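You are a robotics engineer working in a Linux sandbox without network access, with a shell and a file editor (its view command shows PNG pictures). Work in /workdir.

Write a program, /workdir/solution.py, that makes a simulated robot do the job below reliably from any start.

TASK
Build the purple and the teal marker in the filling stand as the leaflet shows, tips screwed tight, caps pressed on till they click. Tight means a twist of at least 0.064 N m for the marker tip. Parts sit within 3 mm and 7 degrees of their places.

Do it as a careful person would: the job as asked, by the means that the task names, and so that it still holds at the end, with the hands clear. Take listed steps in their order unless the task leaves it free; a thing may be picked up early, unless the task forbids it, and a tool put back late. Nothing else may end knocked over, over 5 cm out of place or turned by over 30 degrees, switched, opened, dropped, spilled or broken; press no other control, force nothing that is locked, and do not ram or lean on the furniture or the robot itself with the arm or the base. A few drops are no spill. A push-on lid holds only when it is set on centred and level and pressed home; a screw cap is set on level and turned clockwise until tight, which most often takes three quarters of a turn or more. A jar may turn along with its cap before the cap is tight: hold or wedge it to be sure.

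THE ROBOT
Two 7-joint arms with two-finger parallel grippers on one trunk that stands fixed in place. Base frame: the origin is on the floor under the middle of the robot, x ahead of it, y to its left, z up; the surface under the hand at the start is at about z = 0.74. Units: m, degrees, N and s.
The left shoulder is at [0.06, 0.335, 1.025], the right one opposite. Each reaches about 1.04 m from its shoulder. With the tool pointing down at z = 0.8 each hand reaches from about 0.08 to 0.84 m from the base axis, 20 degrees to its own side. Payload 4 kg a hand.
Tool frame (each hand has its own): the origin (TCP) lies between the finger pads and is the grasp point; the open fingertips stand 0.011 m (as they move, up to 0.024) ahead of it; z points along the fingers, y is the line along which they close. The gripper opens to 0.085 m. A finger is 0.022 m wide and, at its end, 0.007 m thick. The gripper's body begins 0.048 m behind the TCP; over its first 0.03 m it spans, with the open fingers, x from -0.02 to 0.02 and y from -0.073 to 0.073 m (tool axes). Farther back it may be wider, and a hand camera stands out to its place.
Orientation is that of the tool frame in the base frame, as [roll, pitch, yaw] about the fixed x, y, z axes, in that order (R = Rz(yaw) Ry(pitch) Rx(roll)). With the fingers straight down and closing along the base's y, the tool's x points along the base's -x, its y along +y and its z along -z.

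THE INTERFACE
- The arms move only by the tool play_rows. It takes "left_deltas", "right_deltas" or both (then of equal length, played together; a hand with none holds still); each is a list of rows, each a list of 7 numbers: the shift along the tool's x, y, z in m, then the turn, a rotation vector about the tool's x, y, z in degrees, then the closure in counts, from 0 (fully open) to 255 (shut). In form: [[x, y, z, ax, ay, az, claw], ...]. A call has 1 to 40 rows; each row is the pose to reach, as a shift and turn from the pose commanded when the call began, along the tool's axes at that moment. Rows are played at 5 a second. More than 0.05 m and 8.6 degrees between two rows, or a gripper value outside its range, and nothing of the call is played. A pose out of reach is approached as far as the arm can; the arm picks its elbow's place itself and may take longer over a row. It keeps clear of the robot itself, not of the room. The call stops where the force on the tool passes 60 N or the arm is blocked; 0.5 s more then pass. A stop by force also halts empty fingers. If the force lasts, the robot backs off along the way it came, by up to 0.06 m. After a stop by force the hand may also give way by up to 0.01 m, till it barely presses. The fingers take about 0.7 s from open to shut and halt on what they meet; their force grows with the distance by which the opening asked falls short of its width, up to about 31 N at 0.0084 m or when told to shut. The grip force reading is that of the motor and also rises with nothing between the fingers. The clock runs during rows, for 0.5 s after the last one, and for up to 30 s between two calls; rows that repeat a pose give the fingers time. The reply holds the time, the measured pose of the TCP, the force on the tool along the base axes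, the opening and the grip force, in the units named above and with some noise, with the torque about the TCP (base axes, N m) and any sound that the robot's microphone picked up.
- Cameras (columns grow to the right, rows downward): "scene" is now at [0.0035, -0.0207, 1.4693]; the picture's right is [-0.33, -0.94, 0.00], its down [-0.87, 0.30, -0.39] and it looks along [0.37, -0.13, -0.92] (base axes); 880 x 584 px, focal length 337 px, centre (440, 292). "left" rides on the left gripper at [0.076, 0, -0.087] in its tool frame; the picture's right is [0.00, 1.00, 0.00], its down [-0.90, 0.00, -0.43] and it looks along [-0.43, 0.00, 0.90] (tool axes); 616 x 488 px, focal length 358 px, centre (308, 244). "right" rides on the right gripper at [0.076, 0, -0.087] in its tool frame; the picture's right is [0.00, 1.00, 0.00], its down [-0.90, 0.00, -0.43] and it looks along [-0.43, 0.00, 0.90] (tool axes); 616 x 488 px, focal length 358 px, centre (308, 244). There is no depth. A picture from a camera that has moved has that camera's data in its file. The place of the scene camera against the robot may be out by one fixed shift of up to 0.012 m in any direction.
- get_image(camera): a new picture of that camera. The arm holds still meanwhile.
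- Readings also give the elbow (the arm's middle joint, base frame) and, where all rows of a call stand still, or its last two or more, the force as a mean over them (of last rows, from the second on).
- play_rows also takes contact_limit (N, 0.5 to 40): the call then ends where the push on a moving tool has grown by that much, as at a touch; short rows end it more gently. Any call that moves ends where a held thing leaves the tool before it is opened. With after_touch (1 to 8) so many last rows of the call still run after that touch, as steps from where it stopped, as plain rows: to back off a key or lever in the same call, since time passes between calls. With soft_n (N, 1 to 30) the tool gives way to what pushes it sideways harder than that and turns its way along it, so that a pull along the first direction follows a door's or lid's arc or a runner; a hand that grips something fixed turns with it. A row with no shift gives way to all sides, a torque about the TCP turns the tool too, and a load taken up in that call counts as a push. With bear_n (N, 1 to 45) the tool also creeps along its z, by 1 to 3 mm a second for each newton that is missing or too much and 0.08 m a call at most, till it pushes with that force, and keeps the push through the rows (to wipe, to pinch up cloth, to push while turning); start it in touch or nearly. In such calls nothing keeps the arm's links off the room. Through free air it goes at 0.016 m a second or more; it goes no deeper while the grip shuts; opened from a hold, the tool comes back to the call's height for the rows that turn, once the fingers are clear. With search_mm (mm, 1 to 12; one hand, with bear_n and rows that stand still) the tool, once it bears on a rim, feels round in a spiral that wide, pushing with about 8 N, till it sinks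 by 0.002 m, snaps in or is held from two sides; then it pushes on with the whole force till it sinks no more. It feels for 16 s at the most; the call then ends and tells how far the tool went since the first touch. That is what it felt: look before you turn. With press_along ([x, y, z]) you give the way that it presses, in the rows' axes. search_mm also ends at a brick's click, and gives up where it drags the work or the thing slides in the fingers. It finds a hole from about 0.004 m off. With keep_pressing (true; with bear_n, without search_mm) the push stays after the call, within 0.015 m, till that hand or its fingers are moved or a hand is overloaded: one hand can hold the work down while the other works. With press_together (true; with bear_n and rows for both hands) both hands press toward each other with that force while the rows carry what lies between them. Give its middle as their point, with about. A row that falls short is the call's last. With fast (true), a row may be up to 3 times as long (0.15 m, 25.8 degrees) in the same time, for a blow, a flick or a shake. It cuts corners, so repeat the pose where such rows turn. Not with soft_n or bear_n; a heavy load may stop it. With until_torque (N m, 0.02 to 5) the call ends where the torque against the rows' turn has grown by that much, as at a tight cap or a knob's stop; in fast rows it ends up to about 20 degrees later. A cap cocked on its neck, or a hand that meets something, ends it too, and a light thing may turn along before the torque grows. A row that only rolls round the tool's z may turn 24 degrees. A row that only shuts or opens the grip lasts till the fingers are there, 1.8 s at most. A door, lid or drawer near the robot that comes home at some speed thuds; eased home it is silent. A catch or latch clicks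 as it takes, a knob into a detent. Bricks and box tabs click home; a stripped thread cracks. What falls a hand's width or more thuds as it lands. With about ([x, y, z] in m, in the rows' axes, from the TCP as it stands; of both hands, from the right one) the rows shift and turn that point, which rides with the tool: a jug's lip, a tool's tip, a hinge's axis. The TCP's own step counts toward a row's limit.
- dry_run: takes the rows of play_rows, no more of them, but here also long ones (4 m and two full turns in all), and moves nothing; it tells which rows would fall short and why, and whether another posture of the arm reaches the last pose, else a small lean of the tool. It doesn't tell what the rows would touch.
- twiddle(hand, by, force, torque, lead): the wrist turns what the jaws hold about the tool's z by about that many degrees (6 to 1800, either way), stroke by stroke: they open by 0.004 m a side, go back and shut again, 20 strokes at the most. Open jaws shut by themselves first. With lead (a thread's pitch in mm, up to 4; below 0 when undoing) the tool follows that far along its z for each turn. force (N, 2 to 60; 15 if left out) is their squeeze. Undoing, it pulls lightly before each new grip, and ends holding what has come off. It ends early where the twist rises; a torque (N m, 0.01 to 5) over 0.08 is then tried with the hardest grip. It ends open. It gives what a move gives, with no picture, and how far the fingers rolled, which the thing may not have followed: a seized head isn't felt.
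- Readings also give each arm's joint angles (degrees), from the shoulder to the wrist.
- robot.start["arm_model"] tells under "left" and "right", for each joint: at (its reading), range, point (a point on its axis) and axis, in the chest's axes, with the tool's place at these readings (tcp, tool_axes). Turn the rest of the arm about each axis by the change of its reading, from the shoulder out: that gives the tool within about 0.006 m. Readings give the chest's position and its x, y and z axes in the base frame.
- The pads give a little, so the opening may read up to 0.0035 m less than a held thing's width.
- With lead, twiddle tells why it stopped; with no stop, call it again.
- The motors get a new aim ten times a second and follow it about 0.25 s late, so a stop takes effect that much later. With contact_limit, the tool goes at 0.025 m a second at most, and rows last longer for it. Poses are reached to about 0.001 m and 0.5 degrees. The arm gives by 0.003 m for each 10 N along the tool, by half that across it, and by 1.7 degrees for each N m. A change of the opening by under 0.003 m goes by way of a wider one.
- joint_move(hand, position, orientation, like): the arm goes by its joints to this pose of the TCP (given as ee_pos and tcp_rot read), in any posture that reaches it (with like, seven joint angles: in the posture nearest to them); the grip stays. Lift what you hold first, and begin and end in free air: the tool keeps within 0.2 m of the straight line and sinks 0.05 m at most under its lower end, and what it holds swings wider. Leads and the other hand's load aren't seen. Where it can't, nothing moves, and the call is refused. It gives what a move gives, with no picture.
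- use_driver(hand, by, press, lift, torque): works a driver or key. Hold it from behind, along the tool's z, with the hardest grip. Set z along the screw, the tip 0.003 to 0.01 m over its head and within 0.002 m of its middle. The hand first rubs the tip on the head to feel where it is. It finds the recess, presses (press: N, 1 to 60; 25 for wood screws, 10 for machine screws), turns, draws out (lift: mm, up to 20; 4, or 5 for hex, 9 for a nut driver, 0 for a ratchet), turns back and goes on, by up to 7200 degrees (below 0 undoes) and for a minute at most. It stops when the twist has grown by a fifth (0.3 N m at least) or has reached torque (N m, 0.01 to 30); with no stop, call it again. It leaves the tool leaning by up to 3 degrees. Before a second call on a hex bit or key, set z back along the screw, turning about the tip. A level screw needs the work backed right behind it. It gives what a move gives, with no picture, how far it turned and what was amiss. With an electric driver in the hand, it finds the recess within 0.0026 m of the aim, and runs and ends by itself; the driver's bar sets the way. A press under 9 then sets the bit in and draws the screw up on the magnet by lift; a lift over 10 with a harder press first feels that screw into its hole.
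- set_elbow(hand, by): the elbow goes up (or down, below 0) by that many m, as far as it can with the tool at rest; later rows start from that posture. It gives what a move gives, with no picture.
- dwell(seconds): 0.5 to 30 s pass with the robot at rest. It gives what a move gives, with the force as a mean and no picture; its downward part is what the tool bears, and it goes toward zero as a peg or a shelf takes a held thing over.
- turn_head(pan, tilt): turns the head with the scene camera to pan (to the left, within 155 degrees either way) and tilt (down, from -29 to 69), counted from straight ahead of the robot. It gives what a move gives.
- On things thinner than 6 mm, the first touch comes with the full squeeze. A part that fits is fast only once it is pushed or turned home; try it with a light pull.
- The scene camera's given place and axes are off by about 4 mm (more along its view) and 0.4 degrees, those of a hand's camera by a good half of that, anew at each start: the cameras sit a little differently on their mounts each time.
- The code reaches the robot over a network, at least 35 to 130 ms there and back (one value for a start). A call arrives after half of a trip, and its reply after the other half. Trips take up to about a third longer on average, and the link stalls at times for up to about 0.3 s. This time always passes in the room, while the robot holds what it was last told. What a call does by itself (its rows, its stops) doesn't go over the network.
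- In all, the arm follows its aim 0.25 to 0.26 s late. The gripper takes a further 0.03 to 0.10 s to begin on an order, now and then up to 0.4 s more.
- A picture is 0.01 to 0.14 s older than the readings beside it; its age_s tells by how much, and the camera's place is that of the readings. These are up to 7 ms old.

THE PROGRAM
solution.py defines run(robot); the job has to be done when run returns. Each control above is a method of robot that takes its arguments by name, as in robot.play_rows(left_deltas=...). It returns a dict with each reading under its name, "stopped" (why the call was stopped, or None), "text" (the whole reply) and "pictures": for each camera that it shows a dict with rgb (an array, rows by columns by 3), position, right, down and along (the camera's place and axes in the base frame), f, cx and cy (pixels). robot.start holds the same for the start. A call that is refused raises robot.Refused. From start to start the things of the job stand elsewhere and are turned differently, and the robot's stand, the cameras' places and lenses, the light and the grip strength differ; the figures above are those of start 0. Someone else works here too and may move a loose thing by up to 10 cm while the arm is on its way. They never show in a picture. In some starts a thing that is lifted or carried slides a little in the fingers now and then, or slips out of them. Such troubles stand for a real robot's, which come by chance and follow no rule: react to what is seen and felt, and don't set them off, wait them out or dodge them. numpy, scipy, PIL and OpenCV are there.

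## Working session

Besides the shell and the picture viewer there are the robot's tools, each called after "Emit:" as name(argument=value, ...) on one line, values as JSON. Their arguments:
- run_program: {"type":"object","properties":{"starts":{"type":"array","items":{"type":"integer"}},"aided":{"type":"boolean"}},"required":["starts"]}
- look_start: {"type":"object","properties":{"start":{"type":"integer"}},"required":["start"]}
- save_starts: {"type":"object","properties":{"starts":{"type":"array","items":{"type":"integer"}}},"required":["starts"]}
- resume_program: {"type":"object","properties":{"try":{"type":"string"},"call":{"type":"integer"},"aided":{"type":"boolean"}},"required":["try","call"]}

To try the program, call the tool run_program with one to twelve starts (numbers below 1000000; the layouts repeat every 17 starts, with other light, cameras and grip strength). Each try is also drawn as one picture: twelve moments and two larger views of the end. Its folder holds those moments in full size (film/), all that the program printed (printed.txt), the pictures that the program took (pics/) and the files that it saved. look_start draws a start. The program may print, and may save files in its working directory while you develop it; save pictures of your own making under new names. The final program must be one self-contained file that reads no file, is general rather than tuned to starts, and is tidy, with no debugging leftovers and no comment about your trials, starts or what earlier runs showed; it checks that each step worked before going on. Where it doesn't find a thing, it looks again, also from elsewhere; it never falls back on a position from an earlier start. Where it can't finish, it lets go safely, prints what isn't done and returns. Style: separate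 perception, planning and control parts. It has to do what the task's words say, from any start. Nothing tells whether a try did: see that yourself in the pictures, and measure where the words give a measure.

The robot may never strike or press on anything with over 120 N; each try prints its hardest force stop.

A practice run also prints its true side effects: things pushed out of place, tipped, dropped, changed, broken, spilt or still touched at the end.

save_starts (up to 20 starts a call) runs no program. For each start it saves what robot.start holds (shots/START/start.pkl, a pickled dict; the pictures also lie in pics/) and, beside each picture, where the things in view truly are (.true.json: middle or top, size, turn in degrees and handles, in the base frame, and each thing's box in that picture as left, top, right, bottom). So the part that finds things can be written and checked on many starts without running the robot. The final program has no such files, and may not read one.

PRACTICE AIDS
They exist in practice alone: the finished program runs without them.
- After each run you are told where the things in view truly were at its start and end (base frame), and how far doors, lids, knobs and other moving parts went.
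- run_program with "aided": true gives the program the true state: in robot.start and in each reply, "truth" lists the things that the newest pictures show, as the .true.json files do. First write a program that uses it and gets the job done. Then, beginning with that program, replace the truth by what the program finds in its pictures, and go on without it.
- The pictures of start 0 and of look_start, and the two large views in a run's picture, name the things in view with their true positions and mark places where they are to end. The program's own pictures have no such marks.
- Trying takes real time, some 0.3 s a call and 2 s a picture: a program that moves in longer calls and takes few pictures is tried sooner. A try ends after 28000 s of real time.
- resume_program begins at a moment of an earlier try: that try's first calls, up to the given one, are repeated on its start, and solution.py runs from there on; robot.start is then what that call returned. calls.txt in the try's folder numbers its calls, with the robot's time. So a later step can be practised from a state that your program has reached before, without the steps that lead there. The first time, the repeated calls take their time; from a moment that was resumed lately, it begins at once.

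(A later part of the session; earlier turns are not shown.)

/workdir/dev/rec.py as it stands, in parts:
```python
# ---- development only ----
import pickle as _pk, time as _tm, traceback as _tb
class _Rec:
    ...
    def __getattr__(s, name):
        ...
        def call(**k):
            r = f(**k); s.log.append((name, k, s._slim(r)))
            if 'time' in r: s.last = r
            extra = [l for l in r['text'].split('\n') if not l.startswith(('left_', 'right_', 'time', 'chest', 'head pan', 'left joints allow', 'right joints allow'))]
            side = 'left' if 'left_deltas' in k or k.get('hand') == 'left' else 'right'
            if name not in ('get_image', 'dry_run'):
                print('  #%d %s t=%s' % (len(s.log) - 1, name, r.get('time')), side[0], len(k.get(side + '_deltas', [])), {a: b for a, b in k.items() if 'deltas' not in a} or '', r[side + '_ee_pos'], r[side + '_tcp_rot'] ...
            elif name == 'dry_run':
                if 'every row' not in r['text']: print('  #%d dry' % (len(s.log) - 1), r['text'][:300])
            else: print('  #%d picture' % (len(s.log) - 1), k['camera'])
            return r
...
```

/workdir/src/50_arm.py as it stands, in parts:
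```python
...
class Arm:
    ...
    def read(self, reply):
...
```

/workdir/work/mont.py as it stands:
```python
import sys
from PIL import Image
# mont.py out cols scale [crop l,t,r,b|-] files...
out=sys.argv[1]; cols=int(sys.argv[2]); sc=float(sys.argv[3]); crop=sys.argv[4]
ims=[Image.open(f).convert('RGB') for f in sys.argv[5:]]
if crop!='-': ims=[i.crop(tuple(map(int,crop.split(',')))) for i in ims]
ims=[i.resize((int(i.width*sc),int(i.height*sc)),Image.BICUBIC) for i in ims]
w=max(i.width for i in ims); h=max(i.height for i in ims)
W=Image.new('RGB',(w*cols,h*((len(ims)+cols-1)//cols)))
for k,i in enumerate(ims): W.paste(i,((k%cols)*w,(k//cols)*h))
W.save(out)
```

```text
truly, at the start (base frame, m): filling stand middle [0.511, 0.05, 0.759], turned 1.0 degrees; marker barrel middle [0.586, -0.081, 0.751], turned -95.0 degrees; ink cartridge middle [0.688, 0.059, 0.79], turned -79.0 degrees; marker barrel middle [0.552, -0.028, 0.751], turned -90.0 degrees; ink cartridge middle [0.678, 0.114, 0.79], turned -79.0 degrees; marker tip middle [0.69, -0.031, 0.767], turned -174.0 degrees; marker cap middle [0.561, -0.125, 0.756], turned -9.0 degrees; marker tip middle [0.784, -0.04, 0.767], turned 2.0 degrees; marker cap middle [0.637, -0.186, 0.756], turned -40.0 degrees; communion board middle [0.6, 0.295, 0.752], turned -90.0 degrees; cartridge block middle [0.683, 0.086, 0.754], turned -79.0 degrees; communion cup middle [0.725, 0.25, 0.759], turned -90.0 degrees; communion cup middle [0.73, 0.185, 0.759], turned -90.0 degrees; communion cup middle [0.73, 0.315, 0.759], turned -90.0 degrees; communion cup middle [0.725, 0.38, 0.759], turned -90.0 degrees; flask cap middle [0.565, 0.485, 0.748], turned 90.0 degrees
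truly, at the end (base frame, m): filling stand middle [0.511, 0.05, 0.759], turned 1.0 degrees; marker barrel middle [0.586, -0.081, 0.751], turned -95.0 degrees; ink cartridge middle [0.688, 0.059, 0.79], turned -79.0 degrees; marker barrel middle [0.552, -0.028, 0.751], turned -90.0 degrees; ink cartridge middle [0.678, 0.114, 0.79], turned -79.0 degrees; marker tip middle [0.69, -0.031, 0.767], turned -174.0 degrees; marker cap middle [0.561, -0.125, 0.756], turned -9.0 degrees; marker tip middle [0.784, -0.04, 0.767], turned 2.0 degrees; marker cap middle [0.637, -0.186, 0.756], turned -40.0 degrees; cartridge block middle [0.683, 0.086, 0.754], turned -79.0 degrees; communion board middle [0.6, 0.295, 0.752], turned -90.0 degrees; communion cup middle [0.73, 0.185, 0.759], turned -90.0 degrees; communion cup middle [0.725, 0.25, 0.759], turned -90.0 degrees; communion cup middle [0.73, 0.315, 0.759], turned -90.0 degrees; flask cap middle [0.565, 0.485, 0.748], turned 90.0 degrees
, roll=np.float64(-51.52832640837464)) True True
  #6 play_rows t=14.1 r 16  [0.5899, 0.0603, 1.0289] [180.0, -25.5, 0.2] F [0.5, -0.2, -1.0] w 0.0854 J [52, 36, 15, 65, 9, 61, -44]  
  #7 picture right
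go Posture(stretch=np.float64(0.49575271488857786), twist=np.float64(-8.507177516218317), bend=np.float64(42.83266205762704), roll=np.float64(-18.49550017487864)) True True
  #8 play_rows t=16.9 r 11  [0.5886, -0.2398, 1.0297] [180.0, -25.5, 0.2] F [-0.1, -0.3, 0.4] w 0.0854 J [22, 16, 13, 97, 2, 42, -12]  
  #9 picture right
go Posture(stretch=np.float64(0.3526966898723106), twist=np.float64(-19.34961117544221), bend=np.float64(45.43301291516035), roll=np.float64(-44.45956647812818)) True True
  #10 play_rows t=19.5 r 10  [0.3678, -0.2185, 1.028] [180.0, -25.6, -0.3] F [0.3, 0.3, -0.1] w 0.0854 J [38, -11, 4, 126, 21, 46, -46]  
  #11 picture right
go Posture(stretch=np.float64(0.532348527796297), twist=np.float64(-26.633839369957453), bend=np.float64(62.200321346400884), roll=np.float64(-78.07226083017076)) True True
  #12 play_rows t=22.4 r 11  [0.3675, 0.0797, 1.0305] [180.0, -25.6, -0.3] F [0.4, -0.3, -1.6] w 0.0854 J [57, 22, -14, 89, 33, 65, -83]  
  #13 picture right
go Posture(stretch=np.float64(0.6038472111510583), twist=np.float64(1.0967621037720681e-15), bend=np.float64(69.82836190061225), roll=np.float64(-86.11818421584094)) True True
  #14 play_rows t=25.2 r 11  [0.5129, 0.0017, 0.9293] [180.0, 0.1, -49.5] F [0.0, 0.0, 0.3] w 0.0854 J [32, 40, -8, 71, 5, 70, -89]  
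  #15 picture right
go Posture(stretch=np.float64(0.7068748838403895), twist=np.float64(1.4607172696916372e-14), bend=np.float64(92.64758522609472), roll=np.float64(-13.416418777844639)) True True
  #16 play_rows t=28.8 r 15  [0.5355, 0.1219, 0.9694] [179.9, 0.2, 30.6] F [-1.1, -0.2, 0.0] w 0.0854 J [38, 56, -22, 33, 18, 93, -19]  
  #17 picture right
go Posture(stretch=np.float64(0.6897942964277045), twist=np.float64(0.0), bend=np.float64(84.62333965376341), roll=np.float64(59.2934141682386)) True True
  #18 play_rows t=32.0 r 13  [0.5536, 0.0964, 0.9299] [-180.0, -0.3, 100.5] F [0.3, -0.2, 0.1] w 0.0854 J [31, 57, -32, 42, 26, 86, 49]  
  #19 picture right
go Posture(stretch=np.float64(0.6105124251470248), twist=np.float64(-1.886920726675146e-15), bend=np.float64(72.74446048613922), roll=np.float64(126.2773778755909)) True True
  #20 play_rows t=35.2 r 13  [0.465, 0.0584, 0.9494] [179.9, 0.0, 170.5] F [0.2, 0.2, 0.0] w 0.0854 J [21, 47, -50, 68, 35, 79, 104]  
  #21 picture right

start 7: the program ran to its end; ended at 37 s after 21 calls; force stops 0; side effects: none; picture: runs/012_start7/film.png
truly, at the start (base frame, m): filling stand middle [0.567, 0.068, 0.759], turned -94.0 degrees; marker barrel middle [0.442, 0.0, 0.751], turned -56.0 degrees; ink cartridge middle [0.667, -0.007, 0.79], turned -97.0 degrees; marker barrel middle [0.502, -0.156, 0.751], turned -106.0 degrees; ink cartridge middle [0.674, 0.049, 0.79], turned -97.0 degrees; marker tip middle [0.592, -0.196, 0.767], turned -39.0 degrees; marker cap middle [0.47, 0.102, 0.756], turned 18.0 degrees; marker tip middle [0.587, -0.069, 0.767], turned -84.0 degrees; marker cap middle [0.413, -0.131, 0.756], turned -24.0 degrees; communion board middle [0.55, 0.295, 0.752], turned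 -90.0 degrees; communion cup middle [0.675, 0.25, 0.759], turned -90.0 degrees; communion cup middle [0.68, 0.315, 0.759], turned -90.0 degrees; communion cup middle [0.68, 0.185, 0.759], turned -90.0 degrees; communion cup middle [0.675, 0.38, 0.759], turned -90.0 degrees; flask cap middle [0.515, 0.485, 0.748], turned 90.0 degrees; juice flask middle [0.605, 0.485, 0.779], turned -90.0 degrees
truly, at the end (base frame, m): filling stand middle [0.567, 0.068, 0.759], turned -94.0 degrees; marker barrel middle [0.442, 0.0, 0.751], turned -56.0 degrees; ink cartridge middle [0.667, -0.007, 0.79], turned -97.0 degrees; marker barrel middle [0.502, -0.156, 0.751], turned -106.0 degrees; ink cartridge middle [0.674, 0.049, 0.79], turned -97.0 degrees; marker tip middle [0.592, -0.196, 0.767], turned -39.0 degrees; marker cap middle [0.47, 0.102, 0.756], turned 18.0 degrees; marker tip middle [0.587, -0.069, 0.767], turned -84.0 degrees; marker cap middle [0.413, -0.131, 0.756], turned -24.0 degrees; cartridge block middle [0.67, 0.021, 0.754], turned -97.0 degrees; communion cup middle [0.68, 0.185, 0.759], turned -90.0 degrees; communion board middle [0.55, 0.295, 0.752], turned -90.0 degrees; communion cup middle [0.675, 0.25, 0.759], turned -90.0 degrees; communion cup middle [0.68, 0.315, 0.759], turned -90.0 degrees; communion cup middle [0.675, 0.38, 0.759], turned -90.0 degrees; marker leaflet middle [0.859, -0.091, 0.873], turned -86.0 degrees
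190973131), roll=np.float64(-51.52832640837464)) True True
  #6 play_rows t=14.3 r 16  [0.5898, 0.06, 1.0287] [-180.0, -25.5, -0.1] F [0.0, -0.3, -0.2] w 0.0852 J [52, 36, 16, 65, 8, 61, -44]  
  #7 picture right
go Posture(stretch=np.float64(0.49575271488857786), twist=np.float64(-8.507177516218317), bend=np.float64(42.83266205762704), roll=np.float64(-18.49550017487864)) True True
  #8 play_rows t=17.2 r 11  [0.5918, -0.2422, 1.027] [-179.9, -25.5, -0.1] F [0.2, -0.1, -0.4] w 0.0852 J [23, 16, 14, 97, 1, 42, -11]  
  #9 picture right
go Posture(stretch=np.float64(0.3526966898723106), twist=np.float64(-19.34961117544221), bend=np.float64(45.43301291516035), roll=np.float64(-44.45956647812818)) True True
  #10 play_rows t=20.0 r 10  [0.369, -0.2193, 1.027] [-180.0, -25.5, 0.0] F [-1.0, 0.3, -0.5] w 0.0852 J [38, -11, 5, 126, 21, 45, -45]  
  #11 picture right
go Posture(stretch=np.float64(0.532348527796297), twist=np.float64(-26.633839369957453), bend=np.float64(62.200321346400884), roll=np.float64(-78.07226083017076)) True True
  #12 play_rows t=22.9 r 11  [0.3657, 0.0804, 1.0284] [-180.0, -25.5, -0.1] F [1.4, -0.2, 0.1] w 0.0852 J [58, 22, -14, 89, 32, 64, -83]  
  #13 picture right
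go Posture(stretch=np.float64(0.6551205571913833), twist=np.float64(4.529553442278382e-15), bend=np.float64(77.59741230381248), roll=np.float64(-86.46088869804737)) True True
  #14 play_rows t=25.9 r 11  [0.5673, 0.0183, 0.9291] [-180.0, 0.1, -51.2] F [0.4, -0.7, -0.5] w 0.0852 J [32, 48, -6, 56, 5, 77, -88]  
  #15 picture right
go Posture(stretch=np.float64(0.7580406248755825), twist=np.float64(-1.5264300784095275e-13), bend=np.float64(108.09963825597278), roll=np.float64(-13.154907529506636)) False True
  #16 play_rows t=29.6 r 15  [0.5604, 0.1107, 0.9716] [179.9, 0.0, 28.5] F [-0.4, 0.9, -0.5] w 0.0852 J [38, 58, -17, 27, 14, 96, -17]  
  #17 picture right
go Posture(stretch=np.float64(0.7419378729827938), twist=np.float64(0.0), bend=np.float64(105.2091808541245), roll=np.float64(59.34781712620322)) False True
  #18 play_rows t=32.9 r 13  [0.5918, 0.0992, 0.9308] [179.9, 0.3, 98.4] F [-0.7, -0.6, 0.2] w 0.0852 J [34, 63, -24, 25, 22, 94, 54]  
  #19 picture right
go Posture(stretch=np.float64(0.6612114738506274), twist=np.float64(0.0), bend=np.float64(80.53291373669916), roll=np.float64(126.60647041632437)) True True
  #20 play_rows t=36.5 r 14  [0.5211, 0.0768, 0.9511] [179.7, 0.1, 168.2] F [0.2, 0.7, -0.2] w 0.0852 J [26, 52, -40, 53, 30, 84, 111]  
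  #21 picture right

start 8: the program ran to its end; ended at 35 s after 21 calls; force stops 0; side effects: none; picture: runs/012_start8/film.png
truly, at the start (base frame, m): filling stand middle [0.469, 0.019, 0.759], turned -9.0 degrees; marker barrel middle [0.569, -0.089, 0.751], turned -86.0 degrees; ink cartridge middle [0.68, 0.012, 0.79], turned -88.0 degrees; marker barrel middle [0.439, -0.147, 0.751], turned -81.0 degrees; ink cartridge middle [0.678, 0.068, 0.79], turned -88.0 degrees; marker tip middle [0.587, -0.171, 0.767], turned 103.0 degrees; marker cap middle [0.552, -0.225, 0.756], turned -16.0 degrees; marker tip middle [0.614, 0.131, 0.767], turned -111.0 degrees; marker cap middle [0.608, 0.032, 0.756], turned -27.0 degrees; communion board middle [0.55, 0.295, 0.752], turned -90.0 degrees; communion cup middle [0.68, 0.185, 0.759], turned -90.0 degrees; communion cup middle [0.675, 0.25, 0.759], turned -90.0 degrees; cartridge block middle [0.679, 0.04, 0.754], turned -88.0 degrees; communion cup middle [0.68, 0.315, 0.759], turned -90.0 degrees; marker leaflet middle [0.856, -0.153, 0.873], turned -92.0 degrees; communion cup middle [0.675, 0.38, 0.759], turned -90.0 degrees
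truly, at the end (base frame, m): filling stand middle [0.469, 0.019, 0.759], turned -9.0 degrees; marker barrel middle [0.569, -0.089, 0.751], turned -86.0 degrees; ink cartridge middle [0.68, 0.012, 0.79], turned -88.0 degrees; marker barrel middle [0.439, -0.147, 0.751], turned -81.0 degrees; ink cartridge middle [0.678, 0.068, 0.79], turned -88.0 degrees; marker tip middle [0.587, -0.171, 0.767], turned 103.0 degrees; marker cap middle [0.552, -0.225, 0.756], turned -16.0 degrees; marker tip middle [0.614, 0.131, 0.767], turned -111.0 degrees; marker cap middle [0.608, 0.032, 0.756], turned -27.0 degrees; cartridge block middle [0.679, 0.04, 0.754], turned -88.0 degrees; communion board middle [0.55, 0.295, 0.752], turned -90.0 degrees; communion cup middle [0.68, 0.185, 0.759], turned -90.0 degrees; communion cup middle [0.675, 0.25, 0.759], turned -90.0 degrees; flask cap middle [0.515, 0.485, 0.748], turned 90.0 degrees; communion cup middle [0.68, 0.315, 0.759], turned -90.0 degrees; juice flask middle [0.605, 0.485, 0.779], turned -90.0 degrees
464)) True True
  #6 play_rows t=13.9 r 16  [0.5885, 0.0606, 1.0291] [-180.0, -25.4, 0.2] F [0.1, 0.3, -0.3] w 0.0854 J [45, 36, 1, 64, 19, 62, -51]  
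  #7 picture right
go Posture(stretch=np.float64(0.49575271488857786), twist=np.float64(-8.507177516218317), bend=np.float64(42.83266205762704), roll=np.float64(-18.49550017487864)) True True
  #8 play_rows t=16.7 r 11  [0.5882, -0.2409, 1.0287] [-180.0, -25.4, 0.2] F [-0.2, -0.2, 0.8] w 0.0854 J [12, 16, -1, 97, 8, 43, -17]  
  #9 picture right
go Posture(stretch=np.float64(0.3526966898723106), twist=np.float64(-19.34961117544221), bend=np.float64(45.43301291516035), roll=np.float64(-44.45956647812818)) True True
  #10 play_rows t=19.3 r 10  [0.3692, -0.2207, 1.0267] [-180.0, -25.5, -0.3] F [0.1, 0.0, 0.2] w 0.0854 J [21, -11, -9, 125, 16, 44, -39]  
  #11 picture right
go Posture(stretch=np.float64(0.532348527796297), twist=np.float64(-26.633839369957453), bend=np.float64(62.200321346400884), roll=np.float64(-78.07226083017076)) True True
  #12 play_rows t=22.1 r 11  [0.3695, 0.0811, 1.0271] [-180.0, -25.5, -0.3] F [0.9, 0.0, 0.3] w 0.0854 J [48, 24, -28, 88, 39, 67, -88]  
  #13 picture right
go Posture(stretch=np.float64(0.5556311269140451), twist=np.float64(2.0326866725528506e-15), bend=np.float64(64.04704678748415), roll=np.float64(-85.72406269820299)) True True
  #14 play_rows t=24.9 r 11  [0.471, -0.029, 0.9284] [-179.8, 0.0, -49.1] F [0.3, -1.2, 0.1] w 0.0854 J [23, 35, -22, 83, 14, 64, -96]  
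  #15 picture right
go Posture(stretch=np.float64(0.6586823740548057), twist=np.float64(-4.6658942876422216e-15), bend=np.float64(81.95588639150945), roll=np.float64(-13.709095122336501)) True True
  #16 play_rows t=28.5 r 15  [0.4926, 0.0931, 0.9712] [180.0, -0.1, 31.0] F [0.8, -0.4, -0.1] w 0.0854 J [30, 49, -38, 53, 28, 85, -28]  
  #17 picture right
go Posture(stretch=np.float64(0.6405389413328504), twist=np.float64(-1.3539911947589839e-14), bend=np.float64(75.15598338360171), roll=np.float64(59.23245290086489)) True True
  #18 play_rows t=31.7 r 13  [0.5102, 0.0663, 0.9299] [179.9, -0.2, 100.9] F [-0.5, -1.2, -0.5] w 0.0854 J [20, 54, -53, 60, 41, 83, 36]  
  #19 picture right
go Posture(stretch=np.float64(0.5629321116489299), twist=np.float64(-1.7616464363175492e-15), bend=np.float64(67.07334830856979), roll=np.float64(125.89879487519894)) True True
  #20 play_rows t=34.9 r 13  [0.4225, 0.0271, 0.9506] [179.8, 0.0, 170.8] F [-0.4, -0.2, 0.9] w 0.0854 J [10, 51, -72, 80, 48, 82, 90]  
  #21 picture right

start 9: the program ran to its end; ended at 36 s after 21 calls; force stops 0; side effects: none; picture: runs/012_start9/film.png
truly, at the start (base frame, m): filling stand middle [0.44, 0.089, 0.759], turned -17.0 degrees; marker barrel middle [0.475, -0.012, 0.751], turned -101.0 degrees; ink cartridge middle [0.583, 0.005, 0.79], turned -82.0 degrees; marker barrel middle [0.508, -0.123, 0.751], turned -90.0 degrees; ink cartridge middle [0.575, 0.06, 0.79], turned -82.0 degrees; marker tip middle [0.573, -0.185, 0.767], turned 163.0 degrees; marker cap middle [0.699, -0.162, 0.756], turned 175.0 degrees; marker tip middle [0.645, 0.026, 0.767], turned 81.0 degrees; marker cap middle [0.617, -0.094, 0.756], turned 5.0 degrees; communion board middle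 [0.55, 0.295, 0.752], turned -90.0 degrees; communion cup middle [0.675, 0.25, 0.759], turned -90.0 degrees; communion cup middle [0.68, 0.185, 0.759], turned -90.0 degrees; communion cup middle [0.68, 0.315, 0.759], turned -90.0 degrees; cartridge block middle [0.579, 0.033, 0.754], turned -82.0 degrees; communion cup middle [0.675, 0.38, 0.759], turned -90.0 degrees; juice flask middle [0.605, 0.485, 0.779], turned -90.0 degrees
truly, at the end (base frame, m): filling stand middle [0.44, 0.089, 0.759], turned -17.0 degrees; marker barrel middle [0.475, -0.012, 0.751], turned -101.0 degrees; ink cartridge middle [0.583, 0.005, 0.79], turned -82.0 degrees; marker barrel middle [0.508, -0.123, 0.751], turned -90.0 degrees; ink cartridge middle [0.575, 0.06, 0.79], turned -82.0 degrees; marker tip middle [0.573, -0.185, 0.767], turned 163.0 degrees; marker cap middle [0.699, -0.162, 0.756], turned 175.0 degrees; marker tip middle [0.645, 0.026, 0.767], turned 81.0 degrees; marker cap middle [0.617, -0.094, 0.756], turned 5.0 degrees; cartridge block middle [0.579, 0.033, 0.754], turned -82.0 degrees; communion board middle [0.55, 0.295, 0.752], turned -90.0 degrees; communion cup middle [0.68, 0.185, 0.759], turned -90.0 degrees; communion cup middle [0.675, 0.25, 0.759], turned -90.0 degrees; flask cap middle [0.515, 0.485, 0.748], turned 90.0 degrees; communion cup middle [0.68, 0.315, 0.759], turned -90.0 degrees; juice flask middle [0.605, 0.485, 0.779], turned -90.0 degrees
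40837464)) True True
  #6 play_rows t=14.1 r 16  [0.5889, 0.0606, 1.0293] [179.9, -25.3, 0.4] F [0.4, -0.2, -0.7] w 0.0852 J [51, 36, 13, 65, 10, 61, -45]  
  #7 picture right
go Posture(stretch=np.float64(0.49575271488857786), twist=np.float64(-8.507177516218317), bend=np.float64(42.83266205762704), roll=np.float64(-18.49550017487864)) True True
  #8 play_rows t=17.0 r 11  [0.5875, -0.2381, 1.0295] [180.0, -25.5, -0.1] F [-0.3, 0.5, 0.0] w 0.0852 J [22, 16, 12, 97, 3, 42, -13]  
  #9 picture right
go Posture(stretch=np.float64(0.3526966898723106), twist=np.float64(-19.34961117544221), bend=np.float64(45.43301291516035), roll=np.float64(-44.45956647812818)) True True
  #10 play_rows t=19.6 r 10  [0.3691, -0.2204, 1.0272] [179.9, -25.5, 0.0] F [-0.3, 0.4, -0.2] w 0.0852 J [33, -11, 1, 125, 19, 45, -43]  
  #11 picture right
go Posture(stretch=np.float64(0.532348527796297), twist=np.float64(-26.633839369957453), bend=np.float64(62.200321346400884), roll=np.float64(-78.07226083017076)) True True
  #12 play_rows t=22.4 r 11  [0.3691, 0.0757, 1.0308] [179.9, -25.4, -0.1] F [0.4, 0.2, 0.5] w 0.0852 J [56, 21, -14, 89, 32, 64, -82]  
  #13 picture right
go Posture(stretch=np.float64(0.5818921011114663), twist=np.float64(1.7911891060447895e-15), bend=np.float64(67.05420956727849), roll=np.float64(-85.94877323665457)) True True
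  #14 play_rows t=26.0 r 15  [0.4471, 0.0411, 0.9307] [-179.7, 0.0, -41.7] F [-1.0, -0.1, 1.0] w 0.0852 J [38, 36, -10, 77, 6, 66, -90]  
  #15 picture right
go Posture(stretch=np.float64(0.6849423995361338), twist=np.float64(5.6917309452707754e-15), bend=np.float64(87.06034062545591), roll=np.float64(-13.54326149837534)) True True
  #16 play_rows t=29.6 r 15  [0.4549, 0.1638, 0.9693] [-179.9, -0.2, 38.3] F [0.6, -0.2, -0.2] w 0.0852 J [42, 52, -27, 44, 21, 88, -22]  
  #17 picture right
go Posture(stretch=np.float64(0.6673970428505617), twist=np.float64(5.604595343611674e-16), bend=np.float64(79.85066358307078), roll=np.float64(59.267004115610426)) True True
  #18 play_rows t=32.9 r 13  [0.4761, 0.1409, 0.9301] [-179.8, -0.1, 108.3] F [-0.1, -0.2, 0.2] w 0.0852 J [35, 54, -39, 50, 30, 83, 45]  
  #19 picture right
go Posture(stretch=np.float64(0.5888338814330846), twist=np.float64(-7.70399750468113e-15), bend=np.float64(70.00949535544228), roll=np.float64(126.11466135645688)) True True
  #20 play_rows t=36.1 r 13  [0.3916, 0.0899, 0.9494] [180.0, 0.3, 178.2] F [-0.8, 0.1, -0.7] w 0.0852 J [24, 47, -57, 75, 39, 78, 98]  
  #21 picture right

start 10: the program ran to its end; ended at 36 s after 21 calls; force stops 0; side effects: none; picture: runs/012_start10/film.png
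truly, at the start (base frame, m): filling stand middle [0.492, 0.05, 0.759], turned -22.0 degrees; marker barrel middle [0.51, -0.049, 0.751], turned -83.0 degrees; ink cartridge middle [0.661, 0.067, 0.79], turned -119.0 degrees; marker barrel middle [0.64, -0.141, 0.751], turned -66.0 degrees; ink cartridge middle [0.688, 0.116, 0.79], turned -119.0 degrees; marker tip middle [0.554, -0.112, 0.767], turned 46.0 degrees; marker cap middle [0.305, -0.037, 0.756], turned -105.0 degrees; marker tip middle [0.662, -0.062, 0.767], turned -129.0 degrees; marker cap middle [0.731, -0.167, 0.756], turned 119.0 degrees; communion board middle [0.55, 0.295, 0.752], turned -90.0 degrees; communion cup middle [0.68, 0.185, 0.759], turned -90.0 degrees; communion cup middle [0.675, 0.25, 0.759], turned -90.0 degrees; cartridge block middle [0.675, 0.092, 0.754], turned -119.0 degrees; communion cup middle [0.68, 0.315, 0.759], turned -90.0 degrees; communion cup middle [0.675, 0.38, 0.759], turned -90.0 degrees; brass cross middle [0.69, 0.445, 0.792], turned -90.0 degrees
truly, at the end (base frame, m): filling stand middle [0.492, 0.05, 0.759], turned -22.0 degrees; marker barrel middle [0.51, -0.049, 0.751], turned -83.0 degrees; ink cartridge middle [0.661, 0.067, 0.79], turned -119.0 degrees; marker barrel middle [0.64, -0.141, 0.751], turned -66.0 degrees; ink cartridge middle [0.688, 0.116, 0.79], turned -119.0 degrees; marker tip middle [0.554, -0.112, 0.767], turned 46.0 degrees; marker cap middle [0.305, -0.037, 0.756], turned -105.0 degrees; marker tip middle [0.662, -0.062, 0.767], turned -129.0 degrees; marker cap middle [0.731, -0.167, 0.756], turned 119.0 degrees; cartridge block middle [0.675, 0.092, 0.754], turned -119.0 degrees; communion board middle [0.55,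 0.295, 0.752], turned -90.0 degrees; communion cup middle [0.68, 0.185, 0.759], turned -90.0 degrees; communion cup middle [0.675, 0.25, 0.759], turned -90.0 degrees; flask cap middle [0.515, 0.485, 0.748], turned 90.0 degrees; communion cup middle [0.68, 0.315, 0.759], turned -90.0 degrees; juice flask middle [0.605, 0.485, 0.779], turned -90.0 degrees
2640837464)) True True
  #6 play_rows t=14.1 r 16  [0.5896, 0.0602, 1.0297] [-179.8, -25.4, 0.2] F [0.0, -0.2, 0.0] w 0.0851 J [44, 36, 0, 64, 19, 62, -50]  
  #7 picture right
go Posture(stretch=np.float64(0.49575271488857786), twist=np.float64(-8.507177516218317), bend=np.float64(42.83266205762704), roll=np.float64(-18.49550017487864)) True True
  #8 play_rows t=16.9 r 11  [0.5871, -0.2404, 1.0269] [-179.9, -25.5, -0.3] F [-0.6, -0.6, 0.2] w 0.0851 J [12, 16, -1, 97, 9, 42, -18]  
  #9 picture right
go Posture(stretch=np.float64(0.3526966898723106), twist=np.float64(-19.34961117544221), bend=np.float64(45.43301291516035), roll=np.float64(-44.45956647812818)) True True
  #10 play_rows t=19.5 r 10  [0.3681, -0.2214, 1.0287] [-179.9, -25.6, -0.3] F [-0.3, 0.1, -0.6] w 0.0851 J [20, -11, -9, 125, 15, 44, -39]  
  #11 picture right
go Posture(stretch=np.float64(0.532348527796297), twist=np.float64(-26.633839369957453), bend=np.float64(62.200321346400884), roll=np.float64(-78.07226083017076)) True True
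  #12 play_rows t=22.3 r 11  [0.3685, 0.0794, 1.0281] [-179.9, -25.5, -0.3] F [0.0, 0.6, 0.3] w 0.0851 J [47, 24, -29, 89, 39, 67, -88]  
  #13 picture right
go Posture(stretch=np.float64(0.5905197775202483), twist=np.float64(1.0305335449886553e-14), bend=np.float64(68.11342662065911), roll=np.float64(-86.01719669391468)) True True
  #14 play_rows t=25.0 r 10  [0.4958, 0.0021, 0.9312] [179.8, -0.1, -48.1] F [-0.1, -1.0, 0.7] w 0.0851 J [25, 40, -23, 74, 16, 70, -97]  
  #15 picture right
go Posture(stretch=np.float64(0.693563270784733), twist=np.float64(1.1973816722651266e-14), bend=np.float64(89.05616555217996), roll=np.float64(-13.492221349182842)) True True
  #16 play_rows t=28.6 r 15  [0.514, 0.1237, 0.9703] [179.9, 0.0, 31.6] F [0.0, -0.9, -0.1] w 0.0851 J [34, 55, -38, 39, 30, 92, -25]  
  #17 picture right
go Posture(stretch=np.float64(0.6762041753564186), twist=np.float64(-6.065236532468029e-15), bend=np.float64(81.60773179057169), roll=np.float64(59.2776330390102)) True True
  #18 play_rows t=32.0 r 14  [0.5327, 0.0983, 0.93] [179.9, 0.1, 101.6] F [-0.2, 0.0, -0.3] w 0.0851 J [27, 58, -49, 47, 40, 87, 42]  
  #19 picture right
go Posture(stretch=np.float64(0.5973504471283725), twist=np.float64(-4.787423027673331e-15), bend=np.float64(71.05089387253277), roll=np.float64(126.18038374995658)) True True
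  #20 play_rows t=35.5 r 14  [0.4438, 0.0575, 0.9507] [179.9, 0.1, 171.6] F [-0.4, 0.4, 0.2] w 0.0851 J [16, 52, -67, 72, 47, 84, 94]  
  #21 picture right

start 11: the program ran to its end; ended at 35 s after 21 calls; force stops 0; side effects: none; picture: runs/012_start11/film.png
truly, at the start (base frame, m): filling stand middle [0.5, 0.058, 0.759], turned -55.0 degrees; marker barrel middle [0.705, -0.063, 0.751], turned -95.0 degrees; ink cartridge middle [0.672, 0.065, 0.79], turned -74.0 degrees; marker barrel middle [0.656, -0.015, 0.751], turned -90.0 degrees; ink cartridge middle [0.657, 0.119, 0.79], turned -74.0 degrees; marker tip middle [0.589, -0.081, 0.767], turned 102.0 degrees; marker cap middle [0.67, -0.236, 0.756], turned -98.0 degrees; marker tip middle [0.685, -0.297, 0.767], turned 135.0 degrees; marker cap middle [0.784, 0.103, 0.756], turned 48.0 degrees; communion board middle [0.6, 0.295, 0.752], turned -90.0 degrees; cartridge block middle [0.665, 0.092, 0.754], turned -74.0 degrees; communion cup middle [0.73, 0.185, 0.759], turned -90.0 degrees; communion cup middle [0.725, 0.25, 0.759], turned -90.0 degrees
truly, at the end (base frame, m): filling stand middle [0.5, 0.058, 0.759], turned -55.0 degrees; marker barrel middle [0.705, -0.063, 0.751], turned -95.0 degrees; ink cartridge middle [0.672, 0.065, 0.79], turned -74.0 degrees; marker barrel middle [0.656, -0.015, 0.751], turned -90.0 degrees; ink cartridge middle [0.657, 0.119, 0.79], turned -74.0 degrees; marker tip middle [0.589, -0.081, 0.767], turned 102.0 degrees; marker cap middle [0.67, -0.236, 0.756], turned -98.0 degrees; marker tip middle [0.685, -0.297, 0.767], turned 135.0 degrees; marker cap middle [0.784, 0.103, 0.756], turned 48.0 degrees; cartridge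 block middle [0.665, 0.092, 0.754], turned -74.0 degrees; communion board middle [0.6, 0.295, 0.752], turned -90.0 degrees; communion cup middle [0.73, 0.185, 0.759], turned -90.0 degrees; communion cup middle [0.725, 0.25, 0.759], turned -90.0 degrees; communion cup middle [0.73, 0.315, 0.759], turned -90.0 degrees; flask cap middle [0.565, 0.485, 0.748], turned 90.0 degrees
832640837464)) True True
  #6 play_rows t=14.1 r 16  [0.5892, 0.0601, 1.0287] [-180.0, -25.6, 0.0] F [0.1, 0.1, 1.1] w 0.0852 J [57, 37, 26, 65, 1, 60, -40]  
  #7 picture right
go Posture(stretch=np.float64(0.49575271488857786), twist=np.float64(-8.507177516218317), bend=np.float64(42.83266205762704), roll=np.float64(-18.49550017487864)) True True
  #8 play_rows t=17.0 r 11  [0.5887, -0.241, 1.0289] [-180.0, -25.6, 0.0] F [0.5, 0.6, -0.4] w 0.0852 J [32, 16, 25, 98, -5, 42, -6]  
  #9 picture right
go Posture(stretch=np.float64(0.3526966898723106), twist=np.float64(-19.34961117544221), bend=np.float64(45.43301291516035), roll=np.float64(-44.45956647812818)) True True
  #10 play_rows t=19.6 r 10  [0.369, -0.2201, 1.0295] [-180.0, -25.6, 0.0] F [-0.3, -0.8, -0.3] w 0.0852 J [47, -12, 12, 126, 23, 47, -48]  
  #11 picture right
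go Posture(stretch=np.float64(0.532348527796297), twist=np.float64(-26.633839369957453), bend=np.float64(62.200321346400884), roll=np.float64(-78.07226083017076)) True True
  #12 play_rows t=22.5 r 11  [0.3686, 0.0813, 1.0294] [179.9, -25.5, 0.0] F [0.1, -0.2, -0.8] w 0.0852 J [66, 21, -2, 89, 27, 62, -78]  
  #13 picture right
go Posture(stretch=np.float64(0.6010290210432194), twist=np.float64(-2.9855684072202234e-15), bend=np.float64(69.4572852874441), roll=np.float64(-86.097286585668)) True True
  #14 play_rows t=25.2 r 10  [0.5032, 0.0101, 0.9297] [-180.0, 0.1, -48.1] F [-0.1, 0.7, -0.6] w 0.0852 J [39, 39, 3, 72, -2, 69, -84]  
  #15 picture right
go Posture(stretch=np.float64(0.7040605407975816), twist=np.float64(-2.0377619108915075e-14), bend=np.float64(91.82224543972386), roll=np.float64(-13.432151194718145)) True True
  #16 play_rows t=28.8 r 15  [0.5221, 0.1312, 0.9696] [180.0, 0.1, 31.8] F [-0.5, -0.3, -0.9] w 0.0852 J [41, 54, -13, 35, 10, 91, -17]  
  #17 picture right
go Posture(stretch=np.float64(0.6869219663621816), twist=np.float64(6.705069792690325e-16), bend=np.float64(83.9493701196434), roll=np.float64(59.290139317418955)) True True
  #18 play_rows t=32.1 r 13  [0.5406, 0.1052, 0.9296] [179.9, 0.0, 101.8] F [-0.2, -0.5, 0.0] w 0.0852 J [34, 55, -24, 44, 20, 84, 51]  
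  #19 picture right
go Posture(stretch=np.float64(0.6077286159752416), twist=np.float64(-2.888035869238661e-15), bend=np.float64(72.37723493547554), roll=np.float64(126.25730727762797)) True True
  #20 play_rows t=35.4 r 13  [0.4525, 0.0654, 0.9498] [179.9, -0.1, 171.7] F [0.0, -0.2, 0.3] w 0.0852 J [24, 44, -43, 69, 29, 77, 107]  
  #21 picture right

start 12: the program ran to its end; ended at 36 s after 21 calls; force stops 0; side effects: none; picture: runs/012_start12/film.png
truly, at the start (base frame, m): filling stand middle [0.506, 0.093, 0.759], turned 4.0 degrees; marker barrel middle [0.468, 0.004, 0.751], turned -62.0 degrees; ink cartridge middle [0.645, -0.003, 0.79], turned -80.0 degrees; marker barrel middle [0.696, -0.082, 0.751], turned -90.0 degrees; ink cartridge middle [0.635, 0.052, 0.79], turned -80.0 degrees; marker tip middle [0.62, -0.18, 0.767], turned 45.0 degrees; marker cap middle [0.706, 0.036, 0.756], turned 35.0 degrees; marker tip middle [0.732, 0.087, 0.767], turned -71.0 degrees; marker cap middle [0.672, -0.176, 0.756], turned 21.0 degrees; communion board middle [0.6, 0.295, 0.752], turned -90.0 degrees; cartridge block middle [0.64, 0.025, 0.754], turned -80.0 degrees
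truly, at the end (base frame, m): filling stand middle [0.506, 0.093, 0.759], turned 4.0 degrees; marker barrel middle [0.468, 0.004, 0.751], turned -62.0 degrees; ink cartridge middle [0.645, -0.003, 0.79], turned -80.0 degrees; marker barrel middle [0.696, -0.082, 0.751], turned -90.0 degrees; ink cartridge middle [0.635, 0.052, 0.79], turned -80.0 degrees; marker tip middle [0.62, -0.18, 0.767], turned 45.0 degrees; marker cap middle [0.706, 0.036, 0.756], turned 35.0 degrees; marker tip middle [0.732, 0.087, 0.767], turned -71.0 degrees; marker cap middle [0.672, -0.176, 0.756], turned 21.0 degrees; cartridge block middle [0.64, 0.025, 0.754], turned -80.0 degrees; communion board middle [0.6, 0.295, 0.752], turned -90.0 degrees; communion cup middle [0.73, 0.185, 0.759], turned -90.0 degrees; communion cup middle [0.725, 0.25, 0.759], turned -90.0 degrees; communion cup middle [0.73, 0.315, 0.759], turned -90.0 degrees; flask cap middle [0.565, 0.485, 0.748], turned 90.0 degrees; communion cup middle [0.725, 0.38, 0.759], turned -90.0 degrees
at64(-51.52832640837464)) True True
  #6 play_rows t=14.1 r 16  [0.5888, 0.0606, 1.0288] [179.8, -25.3, 0.1] F [0.2, -0.1, -0.5] w 0.0852 J [52, 36, 15, 65, 9, 61, -44]  
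  #7 picture right
go Posture(stretch=np.float64(0.49575271488857786), twist=np.float64(-8.507177516218317), bend=np.float64(42.83266205762704), roll=np.float64(-18.49550017487864)) True True
  #8 play_rows t=17.0 r 11  [0.5864, -0.2394, 1.0296] [-180.0, -25.4, 0.0] F [-0.4, -0.3, 0.7] w 0.0852 J [23, 16, 13, 97, 2, 43, -12]  
  #9 picture right
go Posture(stretch=np.float64(0.3526966898723106), twist=np.float64(-19.34961117544221), bend=np.float64(45.43301291516035), roll=np.float64(-44.45956647812818)) True True
  #10 play_rows t=19.7 r 10  [0.3709, -0.2197, 1.03] [-180.0, -25.6, 0.0] F [0.6, -1.3, -0.4] w 0.0852 J [38, -11, 6, 125, 20, 46, -44]  
  #11 picture right
go Posture(stretch=np.float64(0.532348527796297), twist=np.float64(-26.633839369957453), bend=np.float64(62.200321346400884), roll=np.float64(-78.07226083017076)) True True
  #12 play_rows t=22.5 r 11  [0.3719, 0.0777, 1.0314] [180.0, -25.5, 0.0] F [0.3, 1.0, 0.7] w 0.0852 J [57, 22, -13, 89, 32, 64, -82]  
  #13 picture right
go Posture(stretch=np.float64(0.6273720970170577), twist=np.float64(4.038613776446042e-15), bend=np.float64(73.12667870171796), roll=np.float64(-86.28377944702872)) True True
  #14 play_rows t=25.2 r 10  [0.5112, 0.045, 0.9297] [179.9, 0.2, -46.3] F [0.6, 0.3, 0.6] w 0.0852 J [36, 43, -8, 64, 5, 73, -89]  
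  #15 picture right
go Posture(stretch=np.float64(0.7303584352066508), twist=np.float64(1.475863900091994e-14), bend=np.float64(102.89648638807819), roll=np.float64(-13.290888769204605)) False True
  #16 play_rows t=28.9 r 15  [0.5159, 0.159, 0.968] [179.9, 0.1, 33.8] F [0.1, 0.6, -0.9] w 0.0852 J [43, 59, -20, 26, 17, 96, -18]  
  #17 picture right
go Posture(stretch=np.float64(0.7137439604960184), twist=np.float64(8.148802320753325e-17), bend=np.float64(91.4681183707465), roll=np.float64(59.31953628234764)) True True
  #18 play_rows t=32.4 r 14  [0.5447, 0.1423, 0.929] [179.9, 0.2, 103.8] F [-0.1, -1.2, -0.1] w 0.0852 J [38, 62, -28, 30, 24, 92, 52]  
  #19 picture right
go Posture(stretch=np.float64(0.633762259991176), twist=np.float64(-4.168991752097453e-15), bend=np.float64(76.02717209032288), roll=np.float64(126.43640735438113)) True True
  #20 play_rows t=35.9 r 14  [0.4577, 0.0982, 0.9501] [179.7, 0.1, 173.6] F [0.5, -0.5, 0.0] w 0.0852 J [28, 48, -45, 62, 32, 80, 107]  
  #21 picture right
```

```bash
cd /workdir
python3 - <<'E'
s=open('dev/rec.py').read()
s=s.replace("import pickle as _pk, time as _tm, traceback as _tb","""import pickle as _pk, time as _tm, traceback as _tb, builtins as _bi
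np.set_printoptions(precision=4, suppress=True, linewidth=200)
_out = open('log.txt', 'w')
def dbg(*a): _bi.print(*a, file=_out, flush=True)
def print(*a): dbg('>>>', *a); _bi.print(*a)""")
s=s.replace("print('  #","dbg('  #")
open('dev/rec.py','w').write(s)
E
ls runs/012_start3/pics | tr '\n' ' '; python3 work/mont.py work/a.png 4 0.75 - $(ls runs/012_start3/pics/*right.png) runs/012_start3/pics/000_left.png $(ls runs/012_start11/pics/*right.png | sed -n 2,5p)
```

```text
000_left.json 000_left.png 000_right.json 000_right.png 000_scene.json 000_scene.png 004_right.json 004_right.png 006_right.json 006_right.png 009_right.json 009_right.png 011_right.json 011_right.png 014_right.json 014_right.png 016_right.json 016_right.png 019_right.json 019_right.png 021_right.json 021_right.png 024_right.json 024_right.png 026_right.json 026_right.png 
```

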